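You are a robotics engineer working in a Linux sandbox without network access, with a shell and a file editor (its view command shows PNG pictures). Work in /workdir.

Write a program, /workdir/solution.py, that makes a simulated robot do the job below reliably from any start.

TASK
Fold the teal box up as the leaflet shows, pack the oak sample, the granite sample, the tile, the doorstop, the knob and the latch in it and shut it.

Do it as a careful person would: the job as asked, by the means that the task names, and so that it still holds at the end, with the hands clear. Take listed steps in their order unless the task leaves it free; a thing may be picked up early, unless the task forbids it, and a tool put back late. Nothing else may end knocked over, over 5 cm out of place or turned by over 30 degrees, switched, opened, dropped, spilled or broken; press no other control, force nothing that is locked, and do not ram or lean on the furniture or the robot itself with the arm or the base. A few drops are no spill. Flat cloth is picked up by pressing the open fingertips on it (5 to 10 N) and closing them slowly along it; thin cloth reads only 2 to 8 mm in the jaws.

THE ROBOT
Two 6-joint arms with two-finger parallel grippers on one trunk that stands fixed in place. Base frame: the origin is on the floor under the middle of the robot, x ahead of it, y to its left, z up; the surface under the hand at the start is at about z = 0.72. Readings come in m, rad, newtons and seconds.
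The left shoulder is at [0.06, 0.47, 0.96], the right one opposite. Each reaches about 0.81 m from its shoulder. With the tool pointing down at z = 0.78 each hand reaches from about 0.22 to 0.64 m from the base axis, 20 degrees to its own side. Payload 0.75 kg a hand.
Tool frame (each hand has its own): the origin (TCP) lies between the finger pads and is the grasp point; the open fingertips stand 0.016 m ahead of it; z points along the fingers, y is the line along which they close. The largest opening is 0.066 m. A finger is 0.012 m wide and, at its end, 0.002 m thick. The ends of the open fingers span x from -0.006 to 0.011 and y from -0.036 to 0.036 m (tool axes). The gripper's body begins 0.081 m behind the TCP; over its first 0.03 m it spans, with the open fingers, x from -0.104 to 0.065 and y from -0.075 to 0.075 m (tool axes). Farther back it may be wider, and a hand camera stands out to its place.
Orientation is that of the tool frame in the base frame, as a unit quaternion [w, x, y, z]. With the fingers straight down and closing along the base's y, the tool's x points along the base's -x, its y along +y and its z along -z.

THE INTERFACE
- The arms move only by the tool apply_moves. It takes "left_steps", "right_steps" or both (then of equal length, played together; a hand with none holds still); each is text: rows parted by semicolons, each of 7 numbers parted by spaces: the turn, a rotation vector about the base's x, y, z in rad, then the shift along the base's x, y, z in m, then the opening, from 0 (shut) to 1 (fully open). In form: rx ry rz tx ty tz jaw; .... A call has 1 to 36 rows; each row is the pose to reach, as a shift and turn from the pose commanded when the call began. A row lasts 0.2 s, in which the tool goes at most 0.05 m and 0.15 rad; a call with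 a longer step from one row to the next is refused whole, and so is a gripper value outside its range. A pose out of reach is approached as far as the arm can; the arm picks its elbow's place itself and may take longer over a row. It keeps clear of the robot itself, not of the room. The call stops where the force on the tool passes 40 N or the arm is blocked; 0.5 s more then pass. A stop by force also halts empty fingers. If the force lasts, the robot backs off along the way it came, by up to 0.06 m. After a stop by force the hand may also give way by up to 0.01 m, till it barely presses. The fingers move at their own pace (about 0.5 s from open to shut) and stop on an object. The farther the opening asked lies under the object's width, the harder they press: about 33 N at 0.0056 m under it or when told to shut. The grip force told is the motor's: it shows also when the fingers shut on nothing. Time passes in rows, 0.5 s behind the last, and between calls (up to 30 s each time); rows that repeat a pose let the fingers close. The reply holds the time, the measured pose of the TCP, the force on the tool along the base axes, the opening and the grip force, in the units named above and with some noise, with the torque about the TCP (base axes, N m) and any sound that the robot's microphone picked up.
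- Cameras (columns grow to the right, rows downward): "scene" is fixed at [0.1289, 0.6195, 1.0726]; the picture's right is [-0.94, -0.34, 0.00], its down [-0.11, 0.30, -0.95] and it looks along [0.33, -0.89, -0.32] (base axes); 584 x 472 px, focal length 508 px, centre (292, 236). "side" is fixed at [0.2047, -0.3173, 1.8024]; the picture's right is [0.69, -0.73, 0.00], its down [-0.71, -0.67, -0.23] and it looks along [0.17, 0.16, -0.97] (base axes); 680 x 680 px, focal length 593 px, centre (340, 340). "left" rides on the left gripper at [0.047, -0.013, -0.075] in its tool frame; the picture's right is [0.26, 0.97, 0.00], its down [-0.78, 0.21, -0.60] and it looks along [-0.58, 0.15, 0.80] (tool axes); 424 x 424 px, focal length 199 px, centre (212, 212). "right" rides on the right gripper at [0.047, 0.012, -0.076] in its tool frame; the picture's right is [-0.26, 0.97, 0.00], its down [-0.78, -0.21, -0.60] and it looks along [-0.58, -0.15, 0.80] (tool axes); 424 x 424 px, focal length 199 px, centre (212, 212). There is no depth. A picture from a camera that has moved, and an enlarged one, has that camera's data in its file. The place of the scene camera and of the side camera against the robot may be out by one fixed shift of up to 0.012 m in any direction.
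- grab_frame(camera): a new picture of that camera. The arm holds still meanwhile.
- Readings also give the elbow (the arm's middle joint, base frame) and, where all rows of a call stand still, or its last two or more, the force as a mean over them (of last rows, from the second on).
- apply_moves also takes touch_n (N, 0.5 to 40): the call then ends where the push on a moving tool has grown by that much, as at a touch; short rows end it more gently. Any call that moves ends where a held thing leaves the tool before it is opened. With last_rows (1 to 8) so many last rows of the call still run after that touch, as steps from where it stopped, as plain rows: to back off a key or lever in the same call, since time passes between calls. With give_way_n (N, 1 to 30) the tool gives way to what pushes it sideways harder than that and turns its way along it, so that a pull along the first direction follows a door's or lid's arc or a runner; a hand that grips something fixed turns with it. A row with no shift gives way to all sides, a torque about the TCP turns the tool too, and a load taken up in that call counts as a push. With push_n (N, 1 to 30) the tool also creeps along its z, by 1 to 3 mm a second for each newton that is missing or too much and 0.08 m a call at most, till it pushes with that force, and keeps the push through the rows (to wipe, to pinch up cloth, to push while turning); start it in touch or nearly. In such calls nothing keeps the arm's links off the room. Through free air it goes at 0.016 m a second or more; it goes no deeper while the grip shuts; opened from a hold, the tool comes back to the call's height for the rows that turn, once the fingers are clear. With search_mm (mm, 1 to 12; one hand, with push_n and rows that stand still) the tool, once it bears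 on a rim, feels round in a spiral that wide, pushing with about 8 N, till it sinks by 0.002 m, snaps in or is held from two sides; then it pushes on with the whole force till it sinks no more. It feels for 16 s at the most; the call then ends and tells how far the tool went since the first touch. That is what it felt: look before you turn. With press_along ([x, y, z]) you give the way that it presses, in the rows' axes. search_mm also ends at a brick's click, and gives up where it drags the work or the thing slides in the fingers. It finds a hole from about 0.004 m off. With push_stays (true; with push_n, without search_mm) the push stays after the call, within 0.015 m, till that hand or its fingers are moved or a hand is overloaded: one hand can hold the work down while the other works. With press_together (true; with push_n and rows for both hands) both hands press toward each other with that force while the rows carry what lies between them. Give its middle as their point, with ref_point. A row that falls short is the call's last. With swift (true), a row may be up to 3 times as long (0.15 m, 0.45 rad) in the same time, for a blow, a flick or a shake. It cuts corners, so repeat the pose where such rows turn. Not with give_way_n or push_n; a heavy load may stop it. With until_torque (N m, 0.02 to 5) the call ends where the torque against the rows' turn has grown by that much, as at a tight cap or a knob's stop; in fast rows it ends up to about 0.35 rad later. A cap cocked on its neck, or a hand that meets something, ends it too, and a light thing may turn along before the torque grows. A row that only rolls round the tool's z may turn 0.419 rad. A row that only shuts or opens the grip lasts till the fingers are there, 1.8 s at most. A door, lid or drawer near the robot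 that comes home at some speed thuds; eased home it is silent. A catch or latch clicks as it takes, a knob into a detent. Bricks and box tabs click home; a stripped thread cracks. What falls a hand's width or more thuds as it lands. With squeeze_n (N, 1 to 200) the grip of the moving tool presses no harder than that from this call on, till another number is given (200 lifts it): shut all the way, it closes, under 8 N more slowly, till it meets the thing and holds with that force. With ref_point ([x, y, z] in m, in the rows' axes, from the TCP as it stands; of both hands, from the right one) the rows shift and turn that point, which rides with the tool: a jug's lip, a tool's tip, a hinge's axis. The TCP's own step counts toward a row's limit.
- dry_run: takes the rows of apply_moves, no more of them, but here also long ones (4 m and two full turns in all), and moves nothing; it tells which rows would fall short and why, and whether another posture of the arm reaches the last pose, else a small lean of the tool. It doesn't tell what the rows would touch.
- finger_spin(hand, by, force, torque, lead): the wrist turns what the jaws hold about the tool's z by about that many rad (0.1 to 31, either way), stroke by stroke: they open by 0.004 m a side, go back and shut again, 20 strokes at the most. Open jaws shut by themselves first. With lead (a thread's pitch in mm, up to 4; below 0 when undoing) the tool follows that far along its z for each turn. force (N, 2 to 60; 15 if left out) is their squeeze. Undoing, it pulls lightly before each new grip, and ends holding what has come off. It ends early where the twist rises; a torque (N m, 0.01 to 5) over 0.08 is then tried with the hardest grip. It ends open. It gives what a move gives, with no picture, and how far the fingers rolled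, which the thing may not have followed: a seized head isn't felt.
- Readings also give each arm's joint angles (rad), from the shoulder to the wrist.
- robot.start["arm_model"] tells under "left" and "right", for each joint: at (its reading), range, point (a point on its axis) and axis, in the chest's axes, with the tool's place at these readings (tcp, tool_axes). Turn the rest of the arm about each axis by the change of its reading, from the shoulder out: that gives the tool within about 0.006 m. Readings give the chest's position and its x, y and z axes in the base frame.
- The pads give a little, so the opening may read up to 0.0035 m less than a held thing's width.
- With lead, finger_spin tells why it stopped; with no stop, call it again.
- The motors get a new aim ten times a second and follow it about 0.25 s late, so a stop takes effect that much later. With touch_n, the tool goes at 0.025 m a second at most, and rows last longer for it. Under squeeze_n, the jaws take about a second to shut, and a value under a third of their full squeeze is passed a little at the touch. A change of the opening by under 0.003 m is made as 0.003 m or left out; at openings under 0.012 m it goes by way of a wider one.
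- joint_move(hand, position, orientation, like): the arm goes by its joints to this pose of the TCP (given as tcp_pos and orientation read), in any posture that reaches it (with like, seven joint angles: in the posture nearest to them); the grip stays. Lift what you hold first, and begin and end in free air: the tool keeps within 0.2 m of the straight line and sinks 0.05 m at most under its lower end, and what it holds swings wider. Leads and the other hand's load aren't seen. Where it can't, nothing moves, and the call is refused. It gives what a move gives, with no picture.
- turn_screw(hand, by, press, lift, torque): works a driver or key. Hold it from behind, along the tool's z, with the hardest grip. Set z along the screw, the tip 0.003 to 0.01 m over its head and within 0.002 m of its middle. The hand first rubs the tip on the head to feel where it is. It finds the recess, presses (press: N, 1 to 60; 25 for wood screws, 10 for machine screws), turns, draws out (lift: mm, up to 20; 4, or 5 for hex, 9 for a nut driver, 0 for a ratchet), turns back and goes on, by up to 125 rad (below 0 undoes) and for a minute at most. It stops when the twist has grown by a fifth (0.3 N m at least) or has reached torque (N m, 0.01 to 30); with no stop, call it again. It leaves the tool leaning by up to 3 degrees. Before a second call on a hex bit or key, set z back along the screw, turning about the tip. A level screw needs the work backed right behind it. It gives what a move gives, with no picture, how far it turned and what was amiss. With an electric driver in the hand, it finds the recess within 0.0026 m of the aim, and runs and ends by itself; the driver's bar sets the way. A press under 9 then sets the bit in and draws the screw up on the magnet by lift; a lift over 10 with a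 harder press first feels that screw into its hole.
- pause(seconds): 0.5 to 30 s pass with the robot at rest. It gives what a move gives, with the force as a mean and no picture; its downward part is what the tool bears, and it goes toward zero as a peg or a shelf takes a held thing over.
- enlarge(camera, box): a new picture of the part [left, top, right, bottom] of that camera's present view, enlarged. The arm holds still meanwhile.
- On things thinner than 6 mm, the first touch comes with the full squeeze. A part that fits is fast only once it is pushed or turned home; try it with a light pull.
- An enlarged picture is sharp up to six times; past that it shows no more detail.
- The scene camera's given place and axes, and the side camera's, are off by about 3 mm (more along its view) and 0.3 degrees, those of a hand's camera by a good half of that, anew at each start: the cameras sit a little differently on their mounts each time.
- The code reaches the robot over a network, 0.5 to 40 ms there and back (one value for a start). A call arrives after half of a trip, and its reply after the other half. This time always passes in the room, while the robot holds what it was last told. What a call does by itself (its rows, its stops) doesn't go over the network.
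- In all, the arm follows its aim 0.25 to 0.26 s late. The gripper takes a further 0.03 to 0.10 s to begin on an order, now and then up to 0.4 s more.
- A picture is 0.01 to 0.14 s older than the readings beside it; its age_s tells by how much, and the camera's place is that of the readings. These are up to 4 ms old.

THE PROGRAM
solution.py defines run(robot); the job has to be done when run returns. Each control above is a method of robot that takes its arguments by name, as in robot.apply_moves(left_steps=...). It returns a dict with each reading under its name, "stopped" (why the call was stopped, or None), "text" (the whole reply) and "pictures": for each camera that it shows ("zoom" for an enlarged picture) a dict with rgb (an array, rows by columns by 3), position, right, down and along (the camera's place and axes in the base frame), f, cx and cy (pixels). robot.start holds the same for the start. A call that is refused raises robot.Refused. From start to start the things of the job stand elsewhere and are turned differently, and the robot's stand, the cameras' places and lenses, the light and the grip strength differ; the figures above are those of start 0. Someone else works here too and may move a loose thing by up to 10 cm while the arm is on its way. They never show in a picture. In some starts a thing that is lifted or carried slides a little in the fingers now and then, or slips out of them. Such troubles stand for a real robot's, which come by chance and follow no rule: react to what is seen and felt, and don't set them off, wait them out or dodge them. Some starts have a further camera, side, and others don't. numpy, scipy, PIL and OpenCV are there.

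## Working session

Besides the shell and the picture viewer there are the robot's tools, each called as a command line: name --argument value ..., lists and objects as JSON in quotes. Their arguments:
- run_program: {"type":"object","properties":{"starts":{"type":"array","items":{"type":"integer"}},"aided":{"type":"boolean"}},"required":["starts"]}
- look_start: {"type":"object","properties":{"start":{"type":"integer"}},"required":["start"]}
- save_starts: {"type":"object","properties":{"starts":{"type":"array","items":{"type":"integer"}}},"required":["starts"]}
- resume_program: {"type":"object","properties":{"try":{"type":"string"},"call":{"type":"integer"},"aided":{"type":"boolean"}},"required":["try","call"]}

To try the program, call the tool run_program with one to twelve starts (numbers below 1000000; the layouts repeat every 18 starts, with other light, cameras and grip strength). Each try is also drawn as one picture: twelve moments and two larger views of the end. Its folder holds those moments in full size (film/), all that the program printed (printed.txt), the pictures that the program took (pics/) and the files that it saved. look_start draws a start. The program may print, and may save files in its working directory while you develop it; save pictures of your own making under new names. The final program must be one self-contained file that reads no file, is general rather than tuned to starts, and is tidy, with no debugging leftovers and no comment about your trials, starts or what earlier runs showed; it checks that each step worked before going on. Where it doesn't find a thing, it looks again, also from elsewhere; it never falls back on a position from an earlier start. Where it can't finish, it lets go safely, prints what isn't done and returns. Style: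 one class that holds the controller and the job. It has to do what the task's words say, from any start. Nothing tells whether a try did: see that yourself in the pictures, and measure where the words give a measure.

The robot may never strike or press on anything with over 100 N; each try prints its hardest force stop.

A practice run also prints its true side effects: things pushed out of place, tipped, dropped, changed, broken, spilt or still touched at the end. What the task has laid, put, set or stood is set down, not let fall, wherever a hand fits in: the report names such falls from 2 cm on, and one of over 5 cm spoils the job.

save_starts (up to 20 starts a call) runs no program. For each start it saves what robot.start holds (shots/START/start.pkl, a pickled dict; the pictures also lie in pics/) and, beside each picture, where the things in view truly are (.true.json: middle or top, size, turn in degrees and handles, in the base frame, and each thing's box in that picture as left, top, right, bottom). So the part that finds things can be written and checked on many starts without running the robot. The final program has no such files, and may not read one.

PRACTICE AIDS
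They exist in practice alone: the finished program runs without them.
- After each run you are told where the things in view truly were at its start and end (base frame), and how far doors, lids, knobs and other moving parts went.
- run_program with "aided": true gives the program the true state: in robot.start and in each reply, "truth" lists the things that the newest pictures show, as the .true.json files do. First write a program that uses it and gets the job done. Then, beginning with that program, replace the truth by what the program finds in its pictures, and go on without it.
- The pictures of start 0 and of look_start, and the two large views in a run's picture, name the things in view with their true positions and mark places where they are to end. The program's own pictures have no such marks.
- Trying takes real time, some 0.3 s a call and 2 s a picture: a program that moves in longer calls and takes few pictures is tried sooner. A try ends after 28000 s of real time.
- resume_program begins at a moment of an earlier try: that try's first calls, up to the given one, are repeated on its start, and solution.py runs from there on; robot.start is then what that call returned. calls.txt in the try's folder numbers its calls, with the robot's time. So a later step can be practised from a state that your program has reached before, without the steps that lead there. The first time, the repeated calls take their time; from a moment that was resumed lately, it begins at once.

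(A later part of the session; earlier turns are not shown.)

```bash
cd /workdir/dev && cat l.py j.py
```

```text
    # ------------------------------------------------------------ looking
    def state(self):
        return np.r_[self.place, [self.bends[name] for name in NAMES], self.arms['left'].errors, self.arms['right'].errors]

    def adopt(self, state):
        self.place, self.bends = state[PLACE], dict(zip(NAMES, state[BENDS]))

    def view(self, hand, part=None):
        """A picture by a hand's camera, or an enlarged one of a part of its view."""
        reply = self.robot.grab_frame(camera=hand) if part is None else self.robot.enlarge(camera=hand, box=part)
        view = make_view(self.read(reply)['pictures'][hand if part is None else 'zoom'], hand, self.arms[hand].q)
        set_camera(view, self.arms[hand].errors)
        return view

    def close_up(self, hand):
        """An enlarged picture of the part of a hand's view that holds the box."""
        arm = self.arms[hand]
        lens = SimpleNamespace(hand=hand, q=arm.q, **arm.lens)
        set_camera(lens, arm.errors)
        pixels = project(lens, apply(self.box, rim_points(self.bends)))
        size = min(arm.fingers.shape)
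        half = np.clip(np.ptp(pixels, axis=0).max() / 2 + 25, 40, size / 2)
        middle = np.clip((pixels.min(0) + pixels.max(0)) / 2, half, size - half)
        return self.view(hand, [int(value) for value in (*middle - half, *middle + half)])

    def point_at(self, hand, tips, target, across, rolls=ROLLS):
        """Hold an open hand at `tips`, pointing at a target; its picture's width lies along the heading `across`."""
        along = (target - tips) / np.linalg.norm(target - tips)
        side = np.cross(turn('z', across)[:3, 0], along)
        side /= np.linalg.norm(side)
        frame = shift(*tips)
        frame[:3, :3] = np.c_[side, np.cross(along, side), along]
        if self.room(hand, frame[None], rolls) < 3:
            return False
        distance, angle = gap(self.hand(hand), frame @ self.arms[hand].roll)
        if distance > 30 or angle > 6 or self.arms[hand].width < OPEN - 2:
            self.approach(hand, [frame], OPEN, BASE, rolls)
        return True

    def watch(self, hand, aside=0.0):
        """Hold a hand well away on its own side, looking at the box."""
        target = vec(*apply(self.box, vec(0, -40, 0))[:2], TABLE + 20)
        y = max(self.place[1] + 430, 180) if hand == 'left' else min(self.place[1] - 430, -400)
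        for x in (340 + aside, 380, 420):
            if self.point_at(hand, vec(x, y, TABLE + 310), target, 0):
                return
        self.park(hand)

    def overlook(self, hand, target, aside=0.0):
        """Hold a hand high over a point of the table, or as near there as it gets."""
        out = target[:2] + (aside - 30, 0) - SHOULDER[hand][:2]
        for reach in (460, 420, 380, 340):
            tips = SHOULDER[hand][:2] + out * min(1, reach / np.linalg.norm(out))
            if self.point_at(hand, vec(max(tips[0], 270), tips[1], TABLE + 330), vec(*target[:2], TABLE), self.place[2] + 90):
                return

    def survey(self, expected=None):
        """Look at the box with both hands, from elsewhere too if need be; the bends named may have changed so."""
        loose, earlier, guess = expected or {}, self.state(), self.state()
        guess[BENDS] = [loose.get(name, self.bends[name]) for name in NAMES]
        for aside in (0, 90, -60):
            for hand in HANDS:
                self.rise(hand, max(self.height(), self.height(**loose)) + 45)
            self.watch('left', aside)
            self.overlook('right', apply(self.box, vec(0, -50, 0)), aside)
            views = [self.view('right'), self.view('left') if aside else self.close_up('left')]
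            found = match(views, guess, loose, (42, 42, 12))
            for start, names, ranges in ((earlier, loose, (42, 42, 12)), (guess, loose, (150, 150, 42)),
                                         (None, NAMES[1:], (24, 24, 6))):
                if found.agreement < 0.93:
                    start = np.r_[found.state[:BENDS.stop], guess[BENDS.stop:]] if start is None else start
                    found = max(found, match(views, start, names, ranges), key=lambda result: result.merit)
            if found.agreement > 0.85:
                return self.adopt(found.state)
        raise Stuck('the box is not to be made out')

    def glance(self, hand, *names):
        """From just over the work, take the box's place as this hand sees it."""
        view, guess = self.view(hand), self.state()
        bends = [4.0 if name in names else 0.7 * (name != 'floor') for name in NAMES]
        state = fit([view], guess, guess, spreads((1.5, 1.5, 0.4), bends, np.zeros(12)), (8, 5, 3, 2, 2))[0]
        share, count = agreement([view], state_frames(state))
        if share < 0.6 and count > 15:
            raise Slip('the box is not where it was')
        self.adopt(state)

    def spot(self, hand, name):
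        """Find a thing again in one hand's view; its turn is given nearest to the one known."""
        known, view = self.things[name], prepare(self.view(hand), self.arms[hand].fingers)
        found = find_things([view], [name], known[:2] - 62, known[:2] + 62)
        if name not in found:
            raise Slip('the %s is not where it was' % name)
        place = found[name][0]
        if KINDS[name] is BLOCK:
            place[2] = known[2] + (place[2] - known[2] + 90) % 180 - 90
        else:
            place[2] = known[2] + (not KINDS[name].round) * ((place[2] - known[2] + 180) % 360 - 180)
        self.things[name] = place
        return place

    def calibrate(self, hand):
        """Learn an arm's errors from pictures of the flat blank, taken in many postures."""
        arm, views = self.arms[hand], []
        side = 1 if hand == 'left' else -1
        outline = apply(self.box, rim_points(self.bends))
        for i, (x, y, height, lean_x, lean_y) in enumerate(CALIBRATION_SPOTS):
            tips = vec(x, side * y, TABLE + height)
            ahead = tips + height * vec(lean_x, -side * lean_y, -1)
            target = outline[np.linalg.norm(outline - ahead, axis=1).argmin()].copy()
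            target[2] = min(target[2], tips[2] - 0.7 * np.linalg.norm((target - tips)[:2]))
            if self.point_at(hand, tips, target, 90 * (i % 2), ROLLS[i // 2 % 2:][:1]) \
                    or self.point_at(hand, tips, target, 90 * (i % 2)):
                views.append(self.view(hand))
        grey = usual_grey(views)
        arm.lens, arm.fingers = dict(mount=views[0].mount, f=views[0].f, centre=views[0].centre), finger_mask(grey)
        return [prepare(view, arm.fingers) for view in views], mount_shift(views[0], grey)

    def get_ready(self):
        """Find the blank, learn the arms' errors on it, and find the leaflet, the table and the things."""
        self.park('left')
        self.find_blank()
        prior = np.r_[self.place, np.zeros(len(self.state()) - 3)]
        spread, views = spreads((50, 50, 20), 0, UNKNOWN_ARM), []
        for hand in ('right', 'left'):
            more, (mount, misfit) = self.calibrate(hand)
            self.park(hand)
            if misfit < 0.7 and np.abs(mount).max() < 12:
                prior[ERRORS[hand]][6:9], spread[ERRORS[hand]][6:9] = mount, 0.6
            views += more
            state, offsets = fit(views, self.state(), prior, spread, (40, 30, 20, 12, 8, 5, 3, 2, 2))
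            self.place = state[PLACE]
            for name, arm in self.arms.items():
                arm.errors = state[ERRORS[name]]
                arm.offset = arm.errors[:6]
            if agreement(more, state_frames(state))[0] < 0.85:
                raise Stuck('the %s hand does not make out the blank' % hand)
        self.leaflet = on_table(find_leaflet([view for view in views if view.hand == 'right'])[0])
        self.table = table_map(views + self.look_for_things(views))

    def find_blank(self):
        for y in (-250, -50, -450):
            self.point_at('right', vec(340, min(y, -150), TABLE + 340), vec(400, y, TABLE), 90)
            view = self.view('right')
            self.place = search_place([view], self.bends, vec(400, y + 50, 0), (200, 300, 80), (25, 25, 8))
            state = fit([view], self.state(), self.state(), spreads((100, 100, 30), 0, UNKNOWN_ARM), (25, 15, 8, 5, 3))[0]
            share, count = agreement([view], state_frames(state))
            if share > 0.85 and count > 80:
                self.place, self.arms['right'].errors = state[PLACE], state[ERRORS['right']]
                return
        raise Stuck('the blank is not to be seen')

    def look_for_things(self, earlier=()):
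        """Look the table over, and again from elsewhere, till every thing that is not packed has been found."""
        views, wanted = [], [name for name in KINDS if name not in self.packed]
        for spots in SEARCH_SPOTS:
            for hand, x, y in spots:
                self.park(HANDS[hand == 'left'])
                self.overlook(hand, vec(x, y))
                views.append(prepare(self.view(hand), self.arms[hand].fingers))
            found = find_things([*earlier, *views], LOOKS, vec(150, -450), vec(800, 520))
            self.things = {name: found[name][0] for name in wanted if name in found}
            if len(self.things) == len(wanted):
                return views
        raise Stuck('not to be seen: ' + ', '.join(name for name in wanted if name not in self.things))

    # ------------------------------------------------------------ folding
    def take_hold(self, path, opening, *names):
        """Come to the first frame of a path, look, and go on to the second; `path` gives the frames afresh."""
        self.approach('right', path(), opening)
        self.glance('right', *names)
        self.move('right', path()[:2], step=15, settle=True)
        return path()

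    def hold_down(self, hand, path):
        self.approach(hand, path, 0)
        self.move(hand, shift(z=8) @ path[-1], settle=True)
        self.move(hand, path[-1], push=15)

    @staticmethod
    def ear_pinch(ear, angle, width, height=0.0):
        """The inner fingertip stands just behind an ear's hinge, the outer one beyond the ear's end."""
        inward = -5 * np.sign(PANELS[ear].hinge[0, 1] * PANELS[ear].hinge[0, 3])
        return facing(PANELS[ear].hinge @ shift(-3.2, inward, CARD / 2 + height), angle, 0, off=width / 2)

    def pinch_path(self, ear):
        return [self.ear_pinch(ear, 87.6, 63, 45)] + [self.ear_pinch(ear, angle, 60) for angle in sweep(88, 138)]

    def handiest_ear(self, ears):
        def room(ear):
            corners = apply(self.box, np.insert(PANELS[ear].outline, 2, 0, 1))
            return min(self.room('right', self.box @ self.pinch_path(ear)), self.within_table(corners).min() + 10, 30)
        return max(ears, key=room)

    def tip_ear(self, ear):
        """Tip a flat ear up by its end edge, so that it can be taken hold of."""
        arm = self.arms['right']
        self.make_room([('right', self.pinch_path(ear))], (ear,))
        self.approach('right', self.pinch_path(ear), OPEN)
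        for level in (87.0, 85.5, 88.0, 84.0):
            self.glance('right')
            self.move('right', self.ear_pinch(ear, level, 64, 5), settle=True)
            self.move('right', self.ear_pinch(ear, level, 64), push=8)
            if self.jaws('right', 0, squeeze=7) > 52:
                self.move('right', self.ear_pinch(ear, 93, arm.width), twist=0.5, push=16)
            for angle in (102, 120, 138):
                if arm.width > 45:
                    self.move('right', self.ear_pinch(ear, angle, arm.width), twist=2.4)
            if arm.width > 45:
                break
            self.move('right', shift(z=10) @ self.aim('right') @ arm.roll, push=0, frame=BASE)
            self.jaws('right', OPEN)
            self.move('right', self.pinch_path(ear)[0])
        else:
            raise Slip('the ear slid out from between the fingers')
        width = arm.width
        self.jaws('right', OPEN)
        self.move('right', self.ear_pinch(ear, 110, (width + OPEN) / 2))
        self.move('right', self.ear_pinch(ear, 110, OPEN, 45), push=0)

    @staticmethod
    def ear_edges(ear, angle, height=0.0, outward=0.0):
        """The fingers lie against the long edges of a tipped ear, whose side wall stands at `angle`."""
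        hinge = PANELS[PANELS[ear].parent].hinge
        along = 126 * np.sign(hinge[1, 1] * PANELS[ear].hinge[1, 3])
        return facing(hinge @ turn('y', -angle) @ shift(25.4 + outward, along, 4.5 + height), 90, 0)

    def wall_path(self, side, first=65):
        hinge = PANELS[side].hinge
        return [facing(hinge, first, 74, off=22)] + [facing(hinge, angle, 24) for angle in sweep(first, 140)]

    def raise_side(self, ear):
        """Hold a tipped ear by its edges, take the blank to where there is room, and turn the side wall up a little."""
        side, lifting = PANELS[ear].parent, [self.ear_edges(ear, angle) for angle in sweep(0, 56)]
        plan = self.plan_slide([('right', lifting), ('right', self.wall_path(side))], (), {ear: lifting[0]})
        onward = [*plan.path, *plan.path[-1] @ inverse(lifting[0]) @ lifting] if plan else lifting
        self.take_hold(lambda: [self.ear_edges(ear, 0, 45), lifting[0], *onward], 60)
        self.grip('right', 36, 48, squeeze=25)
        if plan:
            self.slide(plan)
        self.move('right', lifting)
        self.wait(5)
        self.move('right', [self.ear_edges(ear, angle) for angle in sweep(46, 28)])
        self.jaws('right', 49)
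        self.arms['right'].jaw = 58
        self.move('right', [self.ear_edges(ear, 28, 10, 3), self.ear_edges(ear, 28, 60, 3)], step=12)

    def take_flap(self, name, angle, length, radius, path, along=0.0):
        """Shut the jaws on a flap's faces, `radius` from its hinge; the hand may point more steeply than the flap lies."""
        hinge, slant = PANELS[name].hinge, np.radians(angle - self.bends[name])
        out = (radius - 3 * np.sin(slant)) * np.cos(slant)
        outer, inner = length * np.sin(slant) + CARD / 2, out * np.tan(slant) - CARD / 2
        off = (outer + inner) / 2
        self.take_hold(lambda: [facing(hinge, angle, reach, along, off) for reach in (length + 25, out)] + list(path),
                       max(outer - inner + 10, 26), name)
        self.grip('right', 1.5, 26)
        self.move('right', facing(hinge, angle, radius, along), step=6)
        if self.arms['right'].width < 1.2:
            raise Slip('the %s has slid out of the fingers' % name)

    def stand_side(self, side):
        """Bend a side wall far past upright and hold it there, so that it springs back to about upright."""
        hinge, first = PANELS[side].hinge, max(65, self.bends[side])
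        self.make_room([('right', self.wall_path(side, first))])
        self.take_flap(side, first, 49, 26, self.wall_path(side, first)[1:])
        self.move('right', [facing(hinge, angle, 26) for angle in sweep(first, 140)])
        self.wait(20)
        self.move('right', [facing(hinge, angle, 26) for angle in sweep(140, 82)])
        self.jaws('right', 22)
        self.move('right', facing(hinge, 82, 74))

    def ear_grip(self, ear, angle, out=42.0, depth=14.0):
        """The hand comes down along the hinge of an upright ear and has it between the fingers."""
        hinge = crease(ear, self.bends)
        up = np.sign(hinge[2, 1])
        return hinge @ turn('y', -angle) @ shift(out, up * (21.7 - depth), 0) @ turn('x', 90 * up)

    def ear_path(self, ear):
        rest = self.bends[ear]
        return [self.ear_grip(ear, rest, depth=-35)] + [self.ear_grip(ear, angle) for angle in sweep(rest, 158)]

    def turn_ears(self, *ears):
        """Turn the ears of one side wall in, while the left hand holds the front flap down."""
        tips = shift(-55 if ears[0][-1] == '+' else 55, 183, CARD) @ turn('x', -35) @ DOWN @ turn('z', 90)
        hold = [shift(z=40) @ tips, tips]
        self.make_room([('left', hold)] + [('right', self.ear_path(ear)) for ear in ears], ('front', 'inner'))
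        self.hold_down('left', hold)
        for ear in ears:
            path = self.take_hold(lambda: self.ear_path(ear), 24, ear, PANELS[ear].parent)
            self.grip('right', 1.5, 9)
            self.move('right', path[2:], twist=8)
            self.wait(15)
            self.move('right', [self.ear_grip(ear, angle) for angle in sweep(158, 90)], twist=8)
            self.jaws('right', 16)
            self.move('right', self.ear_grip(ear, 90, depth=-30))
            self.bends[ear] = 89.0
        self.move('left', hold[0], push=0)

    @staticmethod
    def tipping(wall, grip, top):
        """A path that comes to a grip on the tray and tips the tray over a wall's hinge."""
        hinge = PANELS[wall].hinge
        return [grip @ shift(z=-55)] + [hinge @ turn('y', angle) @ inverse(hinge) @ grip for angle in sweep(0, top)]

    def tip_tray(self, path, newtons, seconds, opening):
        """The table bends the flat wall that the tray is tipped over, which then stands off it."""
        self.move('right', path[2:], push=newtons)
        self.wait(seconds)
        self.move('right', path[:0:-1], push=0)
        self.jaws('right', opening)
        self.move('right', path[0])

    def start_front(self):
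        def path():
            return self.tipping('front', self.ear_grip('front ear-', self.bends['front ear-'], 32, 28), 50)
        self.make_room([('right', path())], ('front',))
        frames = self.take_hold(path, 22, 'front ear-', 'side-')
        self.grip('right', 1.5, 9)
        self.tip_tray(frames, 10, 10, 16)

    def raise_front(self):
        """Take the whole front flap deep between the fingers and bring the front wall upright."""
        hinge = PANELS['front'].hinge
        path = [facing(hinge, angle, 43) for angle in sweep(45, 110)]
        self.make_room([('right', [facing(hinge, 45, 120, off=24)] + path)])
        self.take_flap('front', 45, 94, 43, path)
        self.move('right', path)
        self.wait(15)
        self.move('right', [facing(hinge, angle, 43) for angle in sweep(110, 58)])
        self.jaws('right', 30)
        self.move('right', facing(hinge, 58, 125))

    @staticmethod
    def inner_grip(front, curl, out=24.0):
        return facing(crease('inner', {'front': front, 'rim': curl / 2}), curl / 2, out)

    def curl_path(self):
        front, curl = self.bends['front'], self.bends['rim'] + self.bends['inner']
        return [self.inner_grip(front, curl, 80), self.inner_grip(front - 2, curl)] \
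            + [self.inner_grip(front - 4, angle) for angle in sweep(curl, 145 - front)]

    def curl_inner(self):
        """Bend the two creases of the wall's top, while the front wall is kept low."""
        self.make_room([('right', self.curl_path())])
        path = self.take_hold(self.curl_path, 26, 'front', 'rim')
        front = self.bends['front']
        self.grip('right', 1.5, 9)
        self.move('right', path[2:], push=15)
        self.wait(15)
        self.move('right', [self.inner_grip(front, angle) for angle in sweep(141 - front, 50)], push=0)
        self.jaws('right', 24)
        self.move('right', self.inner_grip(front, 50, 75))

    @staticmethod
    def roll_path(aside):
        return [facing(shift(0, y, z) @ turn('y', -aside) @ turn('z', 90), 90 - lean, 0, off=-max(width, 9) / 2)
                for y, z, lean, width, _ in ROLLING]

    def roll_in(self):
        """The right hand holds the floor down; the left one stands the front wall up and rolls its top over the ears."""
        tips = shift(0, -15, CARD) @ turn('x', 28) @ DOWN
        hold = [shift(z=60) @ tips, tips]
        needs = self.roomiest([[('left', self.roll_path(aside)), ('right', hold)] for aside in (0, 15, 30)])
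        path = needs[0][1]
        self.make_room(needs)
        self.hold_down('right', hold)
        self.approach('left', path, 50)
        self.glance('left', 'front', 'rim')
        for frame, (*_, width, push) in zip(path[1:], ROLLING[1:]):
            self.arms['left'].jaw = max(width, 12)
            self.move('left', frame, step=10, twist=4, push=push)
        self.jaws('left', 0)
        self.jaws('left', 30)
        self.move('left', shift(z=70) @ path[-1], push=0)
        self.move('right', hold[0], push=0)

    @staticmethod
    def front_grip(along=0.0):
        return facing(shift(0, 98.1, CARD / 2) @ turn('z', 90), 90, 26, along)

    def lock_front(self):
        """Squeeze the two layers of the front wall together, till its tabs have clicked."""
        for along in (0, -53, 53):
            path = [self.front_grip(along) @ shift(z=-55), self.front_grip(along)]
            self.make_room([('right', path)])
            self.take_hold(lambda: path, 40)
            width = self.jaws('right', 0)
            self.jaws('right', 30)
            self.move('right', path[0])
            self.locked = self.clicks >= 2 or along > 0 and 5 < width < 9
            if self.locked:
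                return
        raise Slip('the tabs did not click')

    def start_back(self):
        path = self.tipping('back', self.front_grip(), 75)
        self.make_room([('right', path)], ('back',))
        self.take_hold(lambda: path, 30)
        self.grip('right', 5, 11)
        self.tip_tray(path, 5, 5, 30)
```

```bash
cd /workdir/dev && cat p.py s.py r.py dv.py mk dry
```

```text
    # ------------------------------------------------------------ packing
    def thing_places(self):
        """Places of all the things, packed or not, in the base frame."""
        return {**self.things, **{name: self.from_box(spot) for name, spot in self.packed.items()}}

    def from_box(self, spots):
        spots = np.asarray(spots, float)
        return np.concatenate([apply(self.box, spots * (1, 1, 0))[..., :2], spots[..., 2:] + self.place[2]], -1)

    def obstacles(self, but):
        """Points along the edges of the box and round the tops of the other things."""
        points = [apply(self.box, rim_points(self.bends, 6))]
        for name, place in self.thing_places().items():
            if name != but:
                kind = KINDS[name]
                points += [apply(on_table(place), along_outline(kind.outline * size, 6, kind.height)) for size in (1, 0.4)]
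        return np.concatenate(points)

    def usable(self, hand, grips, width, points):
        """Margins of grips that are come to from above."""
        rooms = self.room(hand, np.stack([shift(z=HOVER) @ grips, grips], 1), ROLLS[:1])
        for i in np.flatnonzero(rooms > 0):
            rooms[i] = min(rooms[i], 2 * hand_gap(grips[i], width, points) + 6)
        return rooms

    def plan_move(self, name, goals, costs=0.0):
        """The best hand and grip to take a thing to one of these places, where it has to lie free."""
        kind, points = KINDS[name], self.obstacles(name)
        local = np.abs(apply(inverse(on_table(goals)), points)[..., :2])
        apart = np.linalg.norm(local, axis=-1) - kind.radius if kind.round else (local - kind.outline.max(0)).max(-1)
        free = apart.min(1) > 3
        goals, costs = goals[free], (costs - np.minimum(apart.min(1), 12))[free]
        best, plan = -np.inf, None
        for hand, roll, (about, width, skews) in itertools.product(HANDS, ROLLS, kind.grips) if len(goals) else ():
            grips = [shift(kind.hold, 0, 11.5) @ turn('z', about) @ turn('y', lean) @ DOWN @ shift(z=6) @ roll for lean in LEANS]
            starts = on_table(self.things[name] + np.outer(skews, (0, 0, 1)))
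            takes = np.array([self.usable(hand, starts @ grip, min(width + 20, OPEN), points) for grip in grips])
            takes = np.where(takes > 4, np.minimum(takes, 16), -np.inf) - LEANS[:, None] / 6 \
                - (not kind.round) * np.abs(skews) / 2 - 14 * (about % 180 > 0)
            if takes.max() + 16 - costs.min() <= best:
                continue
            puts = np.array([self.usable(hand, on_table(goals) @ shift(z=CARD) @ grip, width + 6, points) for grip in grips])
            puts = np.where(puts > 4, np.minimum(puts, 16), -np.inf) - costs
            tilts = np.abs(LEANS[:, None] - LEANS)
            scores = takes.max(1)[:, None] + puts.max(1) - np.where(tilts > 20, np.inf, tilts / 2)
            if scores.max() > best:
                best, (i, j) = scores.max(), np.unravel_index(scores.argmax(), scores.shape)
                plan = SimpleNamespace(name=name, hand=hand, width=width, skew=skews[takes[i].argmax()], take=grips[i],
                                       put=grips[j], goal=goals[puts[j].argmax()], score=best)
        return plan

    def plan_packing(self, name):
        """A move to one of the thing's own slots, or to any free spot of the tray once those are blocked."""
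        yaws = range(0, 360, 30) if KINDS[name].round else (90, -90)
        plan = self.plan_move(name, self.from_box([(x, y, yaw) for x, y in KINDS[name].slots for yaw in yaws]))
        if plan is None and self.counted:
            spots = grid_of(range(-66, 67, 12), range(-66, 67, 12), (0, 90, 180, -90))
            plan = self.plan_move(name, self.from_box(spots))
        return plan

    def plan_fetch(self, name):
        """A move to a free spot of the table, from where the left hand can take the thing upright."""
        spots = grid_of(range(280, 521, 40), range(80, 361, 40), range(0, 360, 45))
        spots = spots[self.within_table(spots) > 50]
        far = np.linalg.norm(spots[:, :2] - SHOULDER['left'][:2], axis=1)
        return self.plan_move(name, spots[far < 520], far[far < 520] / 50)

    def move_thing(self, plan):
        """Look at a thing from just over it, take it, and set it down at the plan's goal."""
        name, hand, arm = plan.name, plan.hand, self.arms[plan.hand]
        self.park(HANDS[hand == 'left'])
        up, planned = shift(z=HOVER), self.things[name]
        take = on_table(planned + (0, 0, plan.skew)) @ plan.take
        self.approach(hand, [up @ take, take], OPEN, BASE, ROLLS[:1])
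        place = self.spot(hand, name)
        if np.abs((place - planned) * (1, 1, 0.7)).max() > 12:
            raise Slip('the %s lies elsewhere now' % name)
        take = on_table(place + (0, 0, plan.skew)) @ plan.take
        arm.jaw = min(plan.width + 22 + abs(plan.skew), OPEN)
        self.move(hand, shift(z=30) @ take, settle=True, frame=BASE)
        self.move(hand, take, step=15, settle=True, frame=BASE)
        self.grip(hand, plan.width - 5, plan.width + 3, squeeze=25)
        try:
            self.move(hand, up @ take, frame=BASE)
            packing = self.in_tray(plan.goal)
            spot = vec(*apply(inverse(self.box), vec(*plan.goal[:2], TABLE))[:2], plan.goal[2] - self.place[2])
            put = on_table(plan.goal) @ shift(z=CARD * packing) @ plan.put
            self.carry(hand, put)
            if packing:
                self.glance(hand)
                put = on_table(self.from_box(spot)) @ shift(z=CARD) @ plan.put
            self.move(hand, shift(z=25) @ put, step=15, settle=True, frame=BASE)
            self.move(hand, put, step=8, push=3, frame=BASE)
            if arm.width < plan.width - 6:
                raise Slip('the %s has slipped out' % name)
        except Slip:
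            if arm.width > plan.width - 6:
                self.put_back(hand, take)
            raise
        self.jaws(hand, arm.width + 9)
        if packing:
            self.packed[name] = spot
            del self.things[name]
        else:
            self.things[name] = plan.goal
        self.move(hand, up @ put, step=20, push=0, frame=BASE)

    def carry(self, hand, grip):
        self.travel(hand, self.choose_posture(hand, np.array([shift(z=HOVER) @ grip, grip]), ROLLS[:1])[1])

    def put_back(self, hand, take):
        self.rise(hand, HOVER)
        self.carry(hand, take)
        self.move(hand, take, step=12, push=3, frame=BASE)

    def pack(self):
        """Pack one thing; where none can be, bring the tray or a thing to where it can."""
        def best(planner):
            return max(filter(None, map(planner, self.things)), key=lambda plan: plan.score, default=None)

        slots = [facing(shift(x, y, CARD) @ turn('z', 90), 70, 8) @ turn('z', 90) for x in (-48, 48) for y in (-54, 50)]
        plan = best(self.plan_packing)
        if plan is None or plan.score < 25:
            self.make_room([('left', [shift(z=HOVER) @ slot, slot]) for slot in slots])
            plan = best(self.plan_packing) or best(self.plan_fetch)
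        if plan is None:
            self.counted = True
            plan = best(self.plan_packing)
        if plan is None:
            raise Slip('no hand can take the ' + ' or the '.join(self.things))
        self.move_thing(plan)

    # ------------------------------------------------------------ shutting
    def bend_flap(self, name, path, back):
        """Bend a flap of the lid far over, hold it there, and let it come back along a second path."""
        self.make_room([('right', path())])
        frames = self.take_hold(path, 34, 'back', 'lid', name)
        self.grip('right', 1.5, 9)
        self.move('right', frames[2:], twist=7)
        self.wait(25)
        self.move('right', back, twist=7)
        self.jaws('right', 26)
        self.move('right', back[-1] @ shift(z=-45))

    @staticmethod
    def wing_grip(wing, back, angle, lid=-2.0):
        """The hand comes along a wing's hinge from the lid's end."""
        hinge = crease(wing, {'back': back, 'lid': lid})
        way = -np.sign(PANELS[wing].hinge[1, 1])
        return facing(hinge, angle, 26, way * 56) @ turn('y', -way * 85)

    def wing_path(self, wing):
        rest = self.bends[wing]
        first = self.wing_grip(wing, self.bends['back'], rest, self.bends['lid'])
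        first[:3, :3] = self.wing_grip(wing, 28, rest)[:3, :3]
        return [first @ shift(z=-50), first] + [self.wing_grip(wing, 35, angle) for angle in sweep(rest, 166)]

    def bend_wing(self, wing):
        back = [self.wing_grip(wing, 35, angle) for angle in sweep(150, 95)] + [self.wing_grip(wing, 22, 95)]
        self.make_room([('right', path) for path in (*map(self.wing_path, WINGS), self.tuck_path())])
        self.bend_flap(wing, lambda: self.wing_path(wing), back)

    def tuck_path(self):
        rest = max(self.bends['tuck'], 15)
        first, hinge = facing(crease('tuck', self.bends), rest, 20), crease('tuck', {'back': 24})
        return [first @ shift(z=-50), first] + [facing(hinge, angle, 20) for angle in sweep(rest, 126)]

    def bend_tuck(self):
        self.bend_flap('tuck', self.tuck_path, [facing(crease('tuck', {'back': 24}), angle, 20) for angle in sweep(120, 75)])

    @staticmethod
    def on_lid(back, lid, out, angle, off, width=0.0):
        """The hand points from `angle`, with a fingertip `off` the lid's outer face and `out` from its hinge."""
        tip = crease('lid', {'back': back}) @ turn('y', -lid) @ shift(out, 0, -CARD / 2 - off)
        return facing(shift(0, tip[1, 3], tip[2, 3]) @ turn('z', -90), angle, 0, off=-width / 2)

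    def fork_path(self):
        lid = min(self.bends['lid'], 70) if self.bends['lid'] > 40 else 66
        return [self.on_lid(90, max(lid + more, least), out, max(lid + more, least) + lean, off, FORK)
                for more, least, out, lean, off in FORKING]

    def swing_lid(self):
        """Push the back wall up and the lid over, till its wings have slid down inside the side walls."""
        path = [self.on_lid(*key, 2) for key in SWINGING]
        self.make_room([('right', path), ('right', self.fork_path())])
        self.approach('right', path, 0)
        self.glance('right', 'back', 'lid')
        self.move('right', path[1:], step=15, twist=5)
        self.move('right', self.on_lid(90, 66, 165, 66, 50))

    def tuck_in(self):
        """One finger draws the tuck flap in behind the front wall, while the other presses the lid shut."""
        self.approach('right', self.fork_path(), FORK)
        self.glance('right', 'lid', 'tuck')
        path = self.fork_path()
        self.move('right', path[:2], step=10, twist=4)
        self.move('right', path[2:], step=10, twist=4)
        self.move('right', path[-1], push=6)
        self.wait(10)
        self.move('right', shift(z=80) @ path[-1], push=0)

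    # ------------------------------------------------------------ the job
    def next_step(self):
        """What is to be done next, with what, and the bends that it should leave; none once the box is shut."""
        bends = self.bends
        if bends['back'] > 70 and bends['lid'] > 40:
            return None if bends['lid'] > 87 else (self.tuck_in, (), {'lid': 92, 'tuck': 87})
        flat = [ear for ear in EARS if bends[PANELS[ear].parent] < 70]
        if flat:
            ear = max(flat, key=lambda name: bends[name] + bends[PANELS[name].parent])
            side = PANELS[ear].parent
            if bends[side] > RAISED:
                return self.stand_side, (side,), {side: 82, ear: bends[ear]}
            if bends[ear] > TIPPED:
                return self.raise_side, (ear,), {side: 24, ear: bends[ear]}
            ear = self.handiest_ear(flat)
            return self.tip_ear, (ear,), {ear: 23}
        if bends['front'] < 75 or bends['rim'] + bends['inner'] < 150:
            return self.front_step()
        if not self.locked:
            return self.lock_front, (), LOCKED
        if bends['back'] < 9:
            return self.start_back, (), {'back': 15, 'lid': -2}
        if self.things:
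            return self.pack, (), None
        for wing in WINGS:
            if bends[wing] < 79:
                return self.bend_wing, (wing,), {wing: 85, 'back': 21, 'lid': -3, 'tuck': min(bends['tuck'], 74) - 5}
        if bends['tuck'] < 55:
            return self.bend_tuck, (), {'tuck': 74, 'back': 21, 'lid': -3}
        return self.swing_lid, (), {'back': 90, 'lid': 66, 'tuck': 62, 'wing+': 87, 'wing-': 87}

    def front_step(self):
        bends = self.bends
        if bends['rim'] + bends['inner'] > 35 and bends['front'] > 20:
            return self.roll_in, (), LOCKED
        if bends['front'] > 33:
            return self.curl_inner, (), {'front': 38, 'rim': 55, 'inner': 0}
        if bends['front'] > RAISED:
            return self.raise_front, (), {'front': 44, 'rim': 0, 'front ear+': 88, 'front ear-': 88}
        for mark in '-+':
            ears = tuple(ear for ear in EARS if ear[-1] == mark and bends[ear] < 75)
            if ears:
                return self.turn_ears, ears, {'side' + mark: 82, **dict.fromkeys(ears, 89)}
        return self.start_front, (), {'front': 25, 'front ear-': 88, 'side-': 82}

    def perform(self, action, arguments, bends):
        """Do one step and look at what came of it."""
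        try:
            action(*arguments)
            if bends or not self.things:
                self.survey(bends)
            return
        except (Slip, self.robot.Refused) as trouble:
            print('%s did not work: %s' % (action.__name__.replace('_', ' '), trouble))
        for _ in range(3):
            with contextlib.suppress(Slip, self.robot.Refused):
                self.let_go()
                self.survey(bends)
                if action == self.pack:
                    self.look_for_things()
                return
        raise Stuck('the hands do not get to where they can see the box')

    def work(self):
        tries = collections.Counter()
        try:
            self.get_ready()
            while step := self.next_step():
                task = step[0].__name__.replace('_', ' '), step[1], len(self.packed)
                tries[task] += 1
                if tries[task] > 4:
                    raise Stuck('%s keeps failing' % task[0])
                self.perform(*step)
            print('The box is folded, packed and shut.')
        except (Stuck, Slip, self.robot.Refused) as trouble:
            left = [name for name in KINDS if name not in self.packed]
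            print('Not done (%s): the box is %s; not packed: %s.' % (
                trouble, 'not shut' if self.locked else 'neither folded up nor shut', ', '.join(left) or 'nothing'))
            self.let_go()
        for hand in HANDS:
            with contextlib.suppress(Slip, self.robot.Refused):
                self.park(hand)


def run(robot):
    BoxPacker(robot).work()


import pickle,base64,zlib,time,traceback,builtins
np.set_printoptions(precision=1, suppress=True, linewidth=200)
TN={'front wall':'front','wall top':'rim','inner wall':'inner','back wall':'back','lid':'lid','lid flap':'tuck'}
for a_,m_ in(('left','+'),('right','-')): TN.update({a_+' side':'side'+m_,a_+' front ear':'front ear'+m_,a_+' back ear':'back ear'+m_,a_+' lid wing':'wing'+m_})
def short(n): return n.replace('front e','fe').replace('back e','be').replace('ar','').replace('side','s').replace('wing','w')
def S(a,k=0): return ' '.join(('%.'+str(k)+'f')%x for x in np.ravel(a)).replace('-0 ','0 ')
FULL=open('full.txt','w')
def log(*a): builtins.print(*a,file=FULL,flush=True)
def print(*a): builtins.print(*a); log(*a)
class Counting:
    def __init__(s,r,n): s.r=r; s.n=n; s.start=r.start; s.Refused=r.Refused
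    def __getattr__(s,k):
        def f(**kw):
            out=getattr(s.r,k)(**kw); s.n+=1; return out
        return f
class Dev(BoxPacker):
    tb=None; rec=[]; stop_at=None; line=''
    def read(s,r):
        super().read(r)
        if s.tb is None: s.tb={}; s.shown={}; s.tbox=None; s.tt={}
        for t in r.get('truth',[]) or []:
            if 'now' in t: s.tb[TN[t['name'][9:]]]=t['now']
            elif t['name']=='teal box': s.tbox=t
            elif t['name'] in KINDS: s.tt[t['name']]=t
        for l in r.get('text','').split('\n'):
            if l.startswith('heard'): log('   !',l[:100]); s.line+=' <'+l[7:30]+'>'
        if r.get('stopped'): log('   STOP',r['stopped'])
        if 'out of reach' in r.get('text',''): log('   REACH',[l[:200] for l in r['text'].split('\n') if 'reach' in l],{h:S(a.q,2)+' want '+S(a.want,2) for h,a in s.arms.items()})
        s.t=r.get('t',0)
        return r
    def tplace(s): t=s.tbox; return vec(t['centre'][0]*1e3,t['centre'][1]*1e3,t['yaw']%360-180) if t else s.place
    def tthing(s,n): t=s.tt[n]; return vec(t['centre'][0]*1e3,t['centre'][1]*1e3,t.get('yaw',0))
    def changed(s):
        ch={short(n):v for n,v in s.tb.items() if abs(v-s.shown.get(n,0))>1.5}; s.shown.update({n:v for n,v in s.tb.items() if short(n) in ch})
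        return ' '.join('%s %.0f'%x for x in ch.items())
    def wrong(s,k=4): return ' '.join('%s %.0f/%.0f'%(short(n),s.bends[n],v) for n,v in s.tb.items() if abs(v-s.bends[n])>k)
    def note(s,text,hand):
        a=s.arms[hand]; B=inverse(s.box); e=(B@s.hand(hand)-B@s.aim(hand))[:3,3]; d=B[:3,:3]@np.r_[(s.tplace()-s.place)[:2],0]
        log(f"    {s.robot.n} {hand[0]} {text} w{a.width:.1f} e[{S(e)}] box[{S([d[0],d[1],s.tplace()[2]-s.place[2],s.tbox['tilt'] if s.tbox else 0])}]",s.changed())
    def move(s,hand,*a,**k):
        try: super().move(hand,*a,**k)
        finally: s.note('move',hand)
    def jaws(s,hand,width,*a,**k):
        w=super().jaws(hand,width,*a,**k); s.note('jaws %d'%width,hand)
        if width==0: s.line+=' w%.1f'%w
        return w
    def wait(s,t): super().wait(t); s.note('wait','right')
    def view(s,hand,part=None):
        v=super().view(hand,part); s.rec.append(dict(n=s.robot.n,hand=hand,q=v.q,zoom=part is not None,state=s.state(),tb=dict(s.tb),tplace=s.tplace(),tt={n:s.tthing(n) for n in s.tt},by=traceback.extract_stack()[-2].name)); return v
    def glance(s,hand,*names):
        p=s.place.copy()
        try: super().glance(hand,*names)
        finally: log('   %d glance by[%s] err[%s]'%(s.robot.n,S(s.place-p,1),S(s.place-s.tplace(),1)),s.wrong(2.5))
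    def spot(s,hand,name):
        p=s.things[name].copy(); r=super().spot(hand,name)
        e=r-s.tthing(name) if name in s.tt else r*0; e[2]=(e[2]+90)%180-90
        log('   %d spot %s by[%s] err[%s]'%(s.robot.n,name,S(r-p,1),S(e,1))); s.line+=' %s:%s[%s]'%(name[:4],hand[0],S(e[:2 if KINDS[name].round else 3])); return r
    def survey(s,expected=None):
        p=s.place.copy(); MATCH.clear(); s.rec.append(dict(survey=expected,state=s.state()))
        try: super().survey(expected)
        finally:
            e=s.place-s.tplace(); log('   %d survey at[%s] by[%s] err[%s] agree[%s]'%(s.robot.n,S(s.place),S(s.place-p),S(e,1),S(MATCH,2)),s.wrong(2.5))
            if np.abs(e).max()>3 or s.wrong(7) or len(MATCH)>1: s.line+=' (%d err[%s] %s a[%s])'%(s.robot.n,S(e),s.wrong(7),S(MATCH,2))
    def slide(s,p):
        super().slide(p); s.line+=' >[%s]'%S(s.place)
    def look_for_things(s,*a):
        try: return super().look_for_things(*a)
        finally:
            out=[]
            for n,p in s.things.items():
                e=p-s.tthing(n) if n in s.tt else p*0; e[2]=(e[2]+90)%180-90; out.append('%s[%s]'%(n[:4],S(e[:2 if KINDS[n].round else 3])))
            s.line+=' things '+' '.join(out)
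    def get_ready(s):
        if STATE:
            s.__dict__.update(pickle.loads(zlib.decompress(base64.b64decode(STATE)))); s.robot.n=s.calls; s.rec=[]; return
        super().get_ready()
        print(s.robot.n,'ready [%s] err[%s] leaflet[%s]'%(S(s.place),S(s.place-s.tplace(),1),S(s.leaflet[:2,3])),s.line)
    def perform(s,action,args,bends):
        s.calls=s.robot.n; s.line=''; before=dict(s.tb or s.bends); est=dict(s.bends)
        keep={k:v for k,v in s.__dict__.items() if k not in('robot','rec')}
        open('state_%d.txt'%s.calls,'wb').write(base64.b64encode(zlib.compress(pickle.dumps(keep))))
        name=action.__name__+' '+','.join(map(short,args))
        if s.stop_at and action.__name__ in s.stop_at: raise SystemExit
        log('==',s.calls,name)
        try: super().perform(action,args,bends)
        finally:
            now=s.tb or s.bends
            print(s.calls,name+s.line,'|',' '.join('%s %.0f'%(short(n),v) for n,v in now.items() if abs(v-before.get(n,0))>3))
MATCH=[]; match0=match
def match(*a):
    r=match0(*a); MATCH.append(r.agreement); return r
def run(robot):
    b=Dev(Counting(robot,0)); b.stop_at=STOP
    try: b.work()
    except SystemExit: pass
    finally:
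        pickle.dump(dict(rec=b.rec,fingers={h:getattr(a,'fingers',None) for h,a in b.arms.items()}),open('log.pkl','wb'))
        print('END calls',b.robot.n,'t %.0f cpu %.0f'%(b.t,time.process_time()),{n[:4]:S(apply(inverse(on_table(b.tplace())),vec(*b.tthing(n)[:2],b.tt[n]['centre'][2]*1e3))) for n in b.tt if n in b.packed})
#!/bin/bash
# mk final | mk dev [stop-steps] [run-number call]
cd /workdir/dev; CORE="g.py v.py w.py i.py c.py l.py j.py p.py s.py"
if [ "$1" = final ]; then cat $CORE r.py > ../solution.py
else cat $CORE dv.py > ../solution.py; echo "STOP='$2'" >> ../solution.py
  if [ -n "$3" ]; then echo "STATE='$(cat $(ls -d ../runs/$3* | head -1)/state_$4.txt)'" >> ../solution.py; else echo "STATE=None" >> ../solution.py; fi
fi
python3 -m py_compile ../solution.py
#!/bin/bash
cd /workdir/dev; export OMP_NUM_THREADS=1 OPENBLAS_NUM_THREADS=1; (python3 fake.py 0 1 2 3 4 5 6 7 8 > /tmp/f1 2>&1 &  python3 fake.py 9 10 11 12 13 14 15 16 17 >/tmp/f2 2>&1; wait); cat /tmp/f1 /tmp/f2 | grep -v "^The box" | tr -d "'" > /tmp/dry.txt
python3 - <<'PY'
import re
for l in open('/tmp/dry.txt'):
    w=l.split()
    print(w[0],'slides',len(re.findall(r'\[\d+,',l)),' '.join(x for x in re.findall(r'\S*[!{]\S*|\S+ (?:FETCH|LONG)\S*|FAIL.*|calls.*|.*Error.*',l))[:260])
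PY
```

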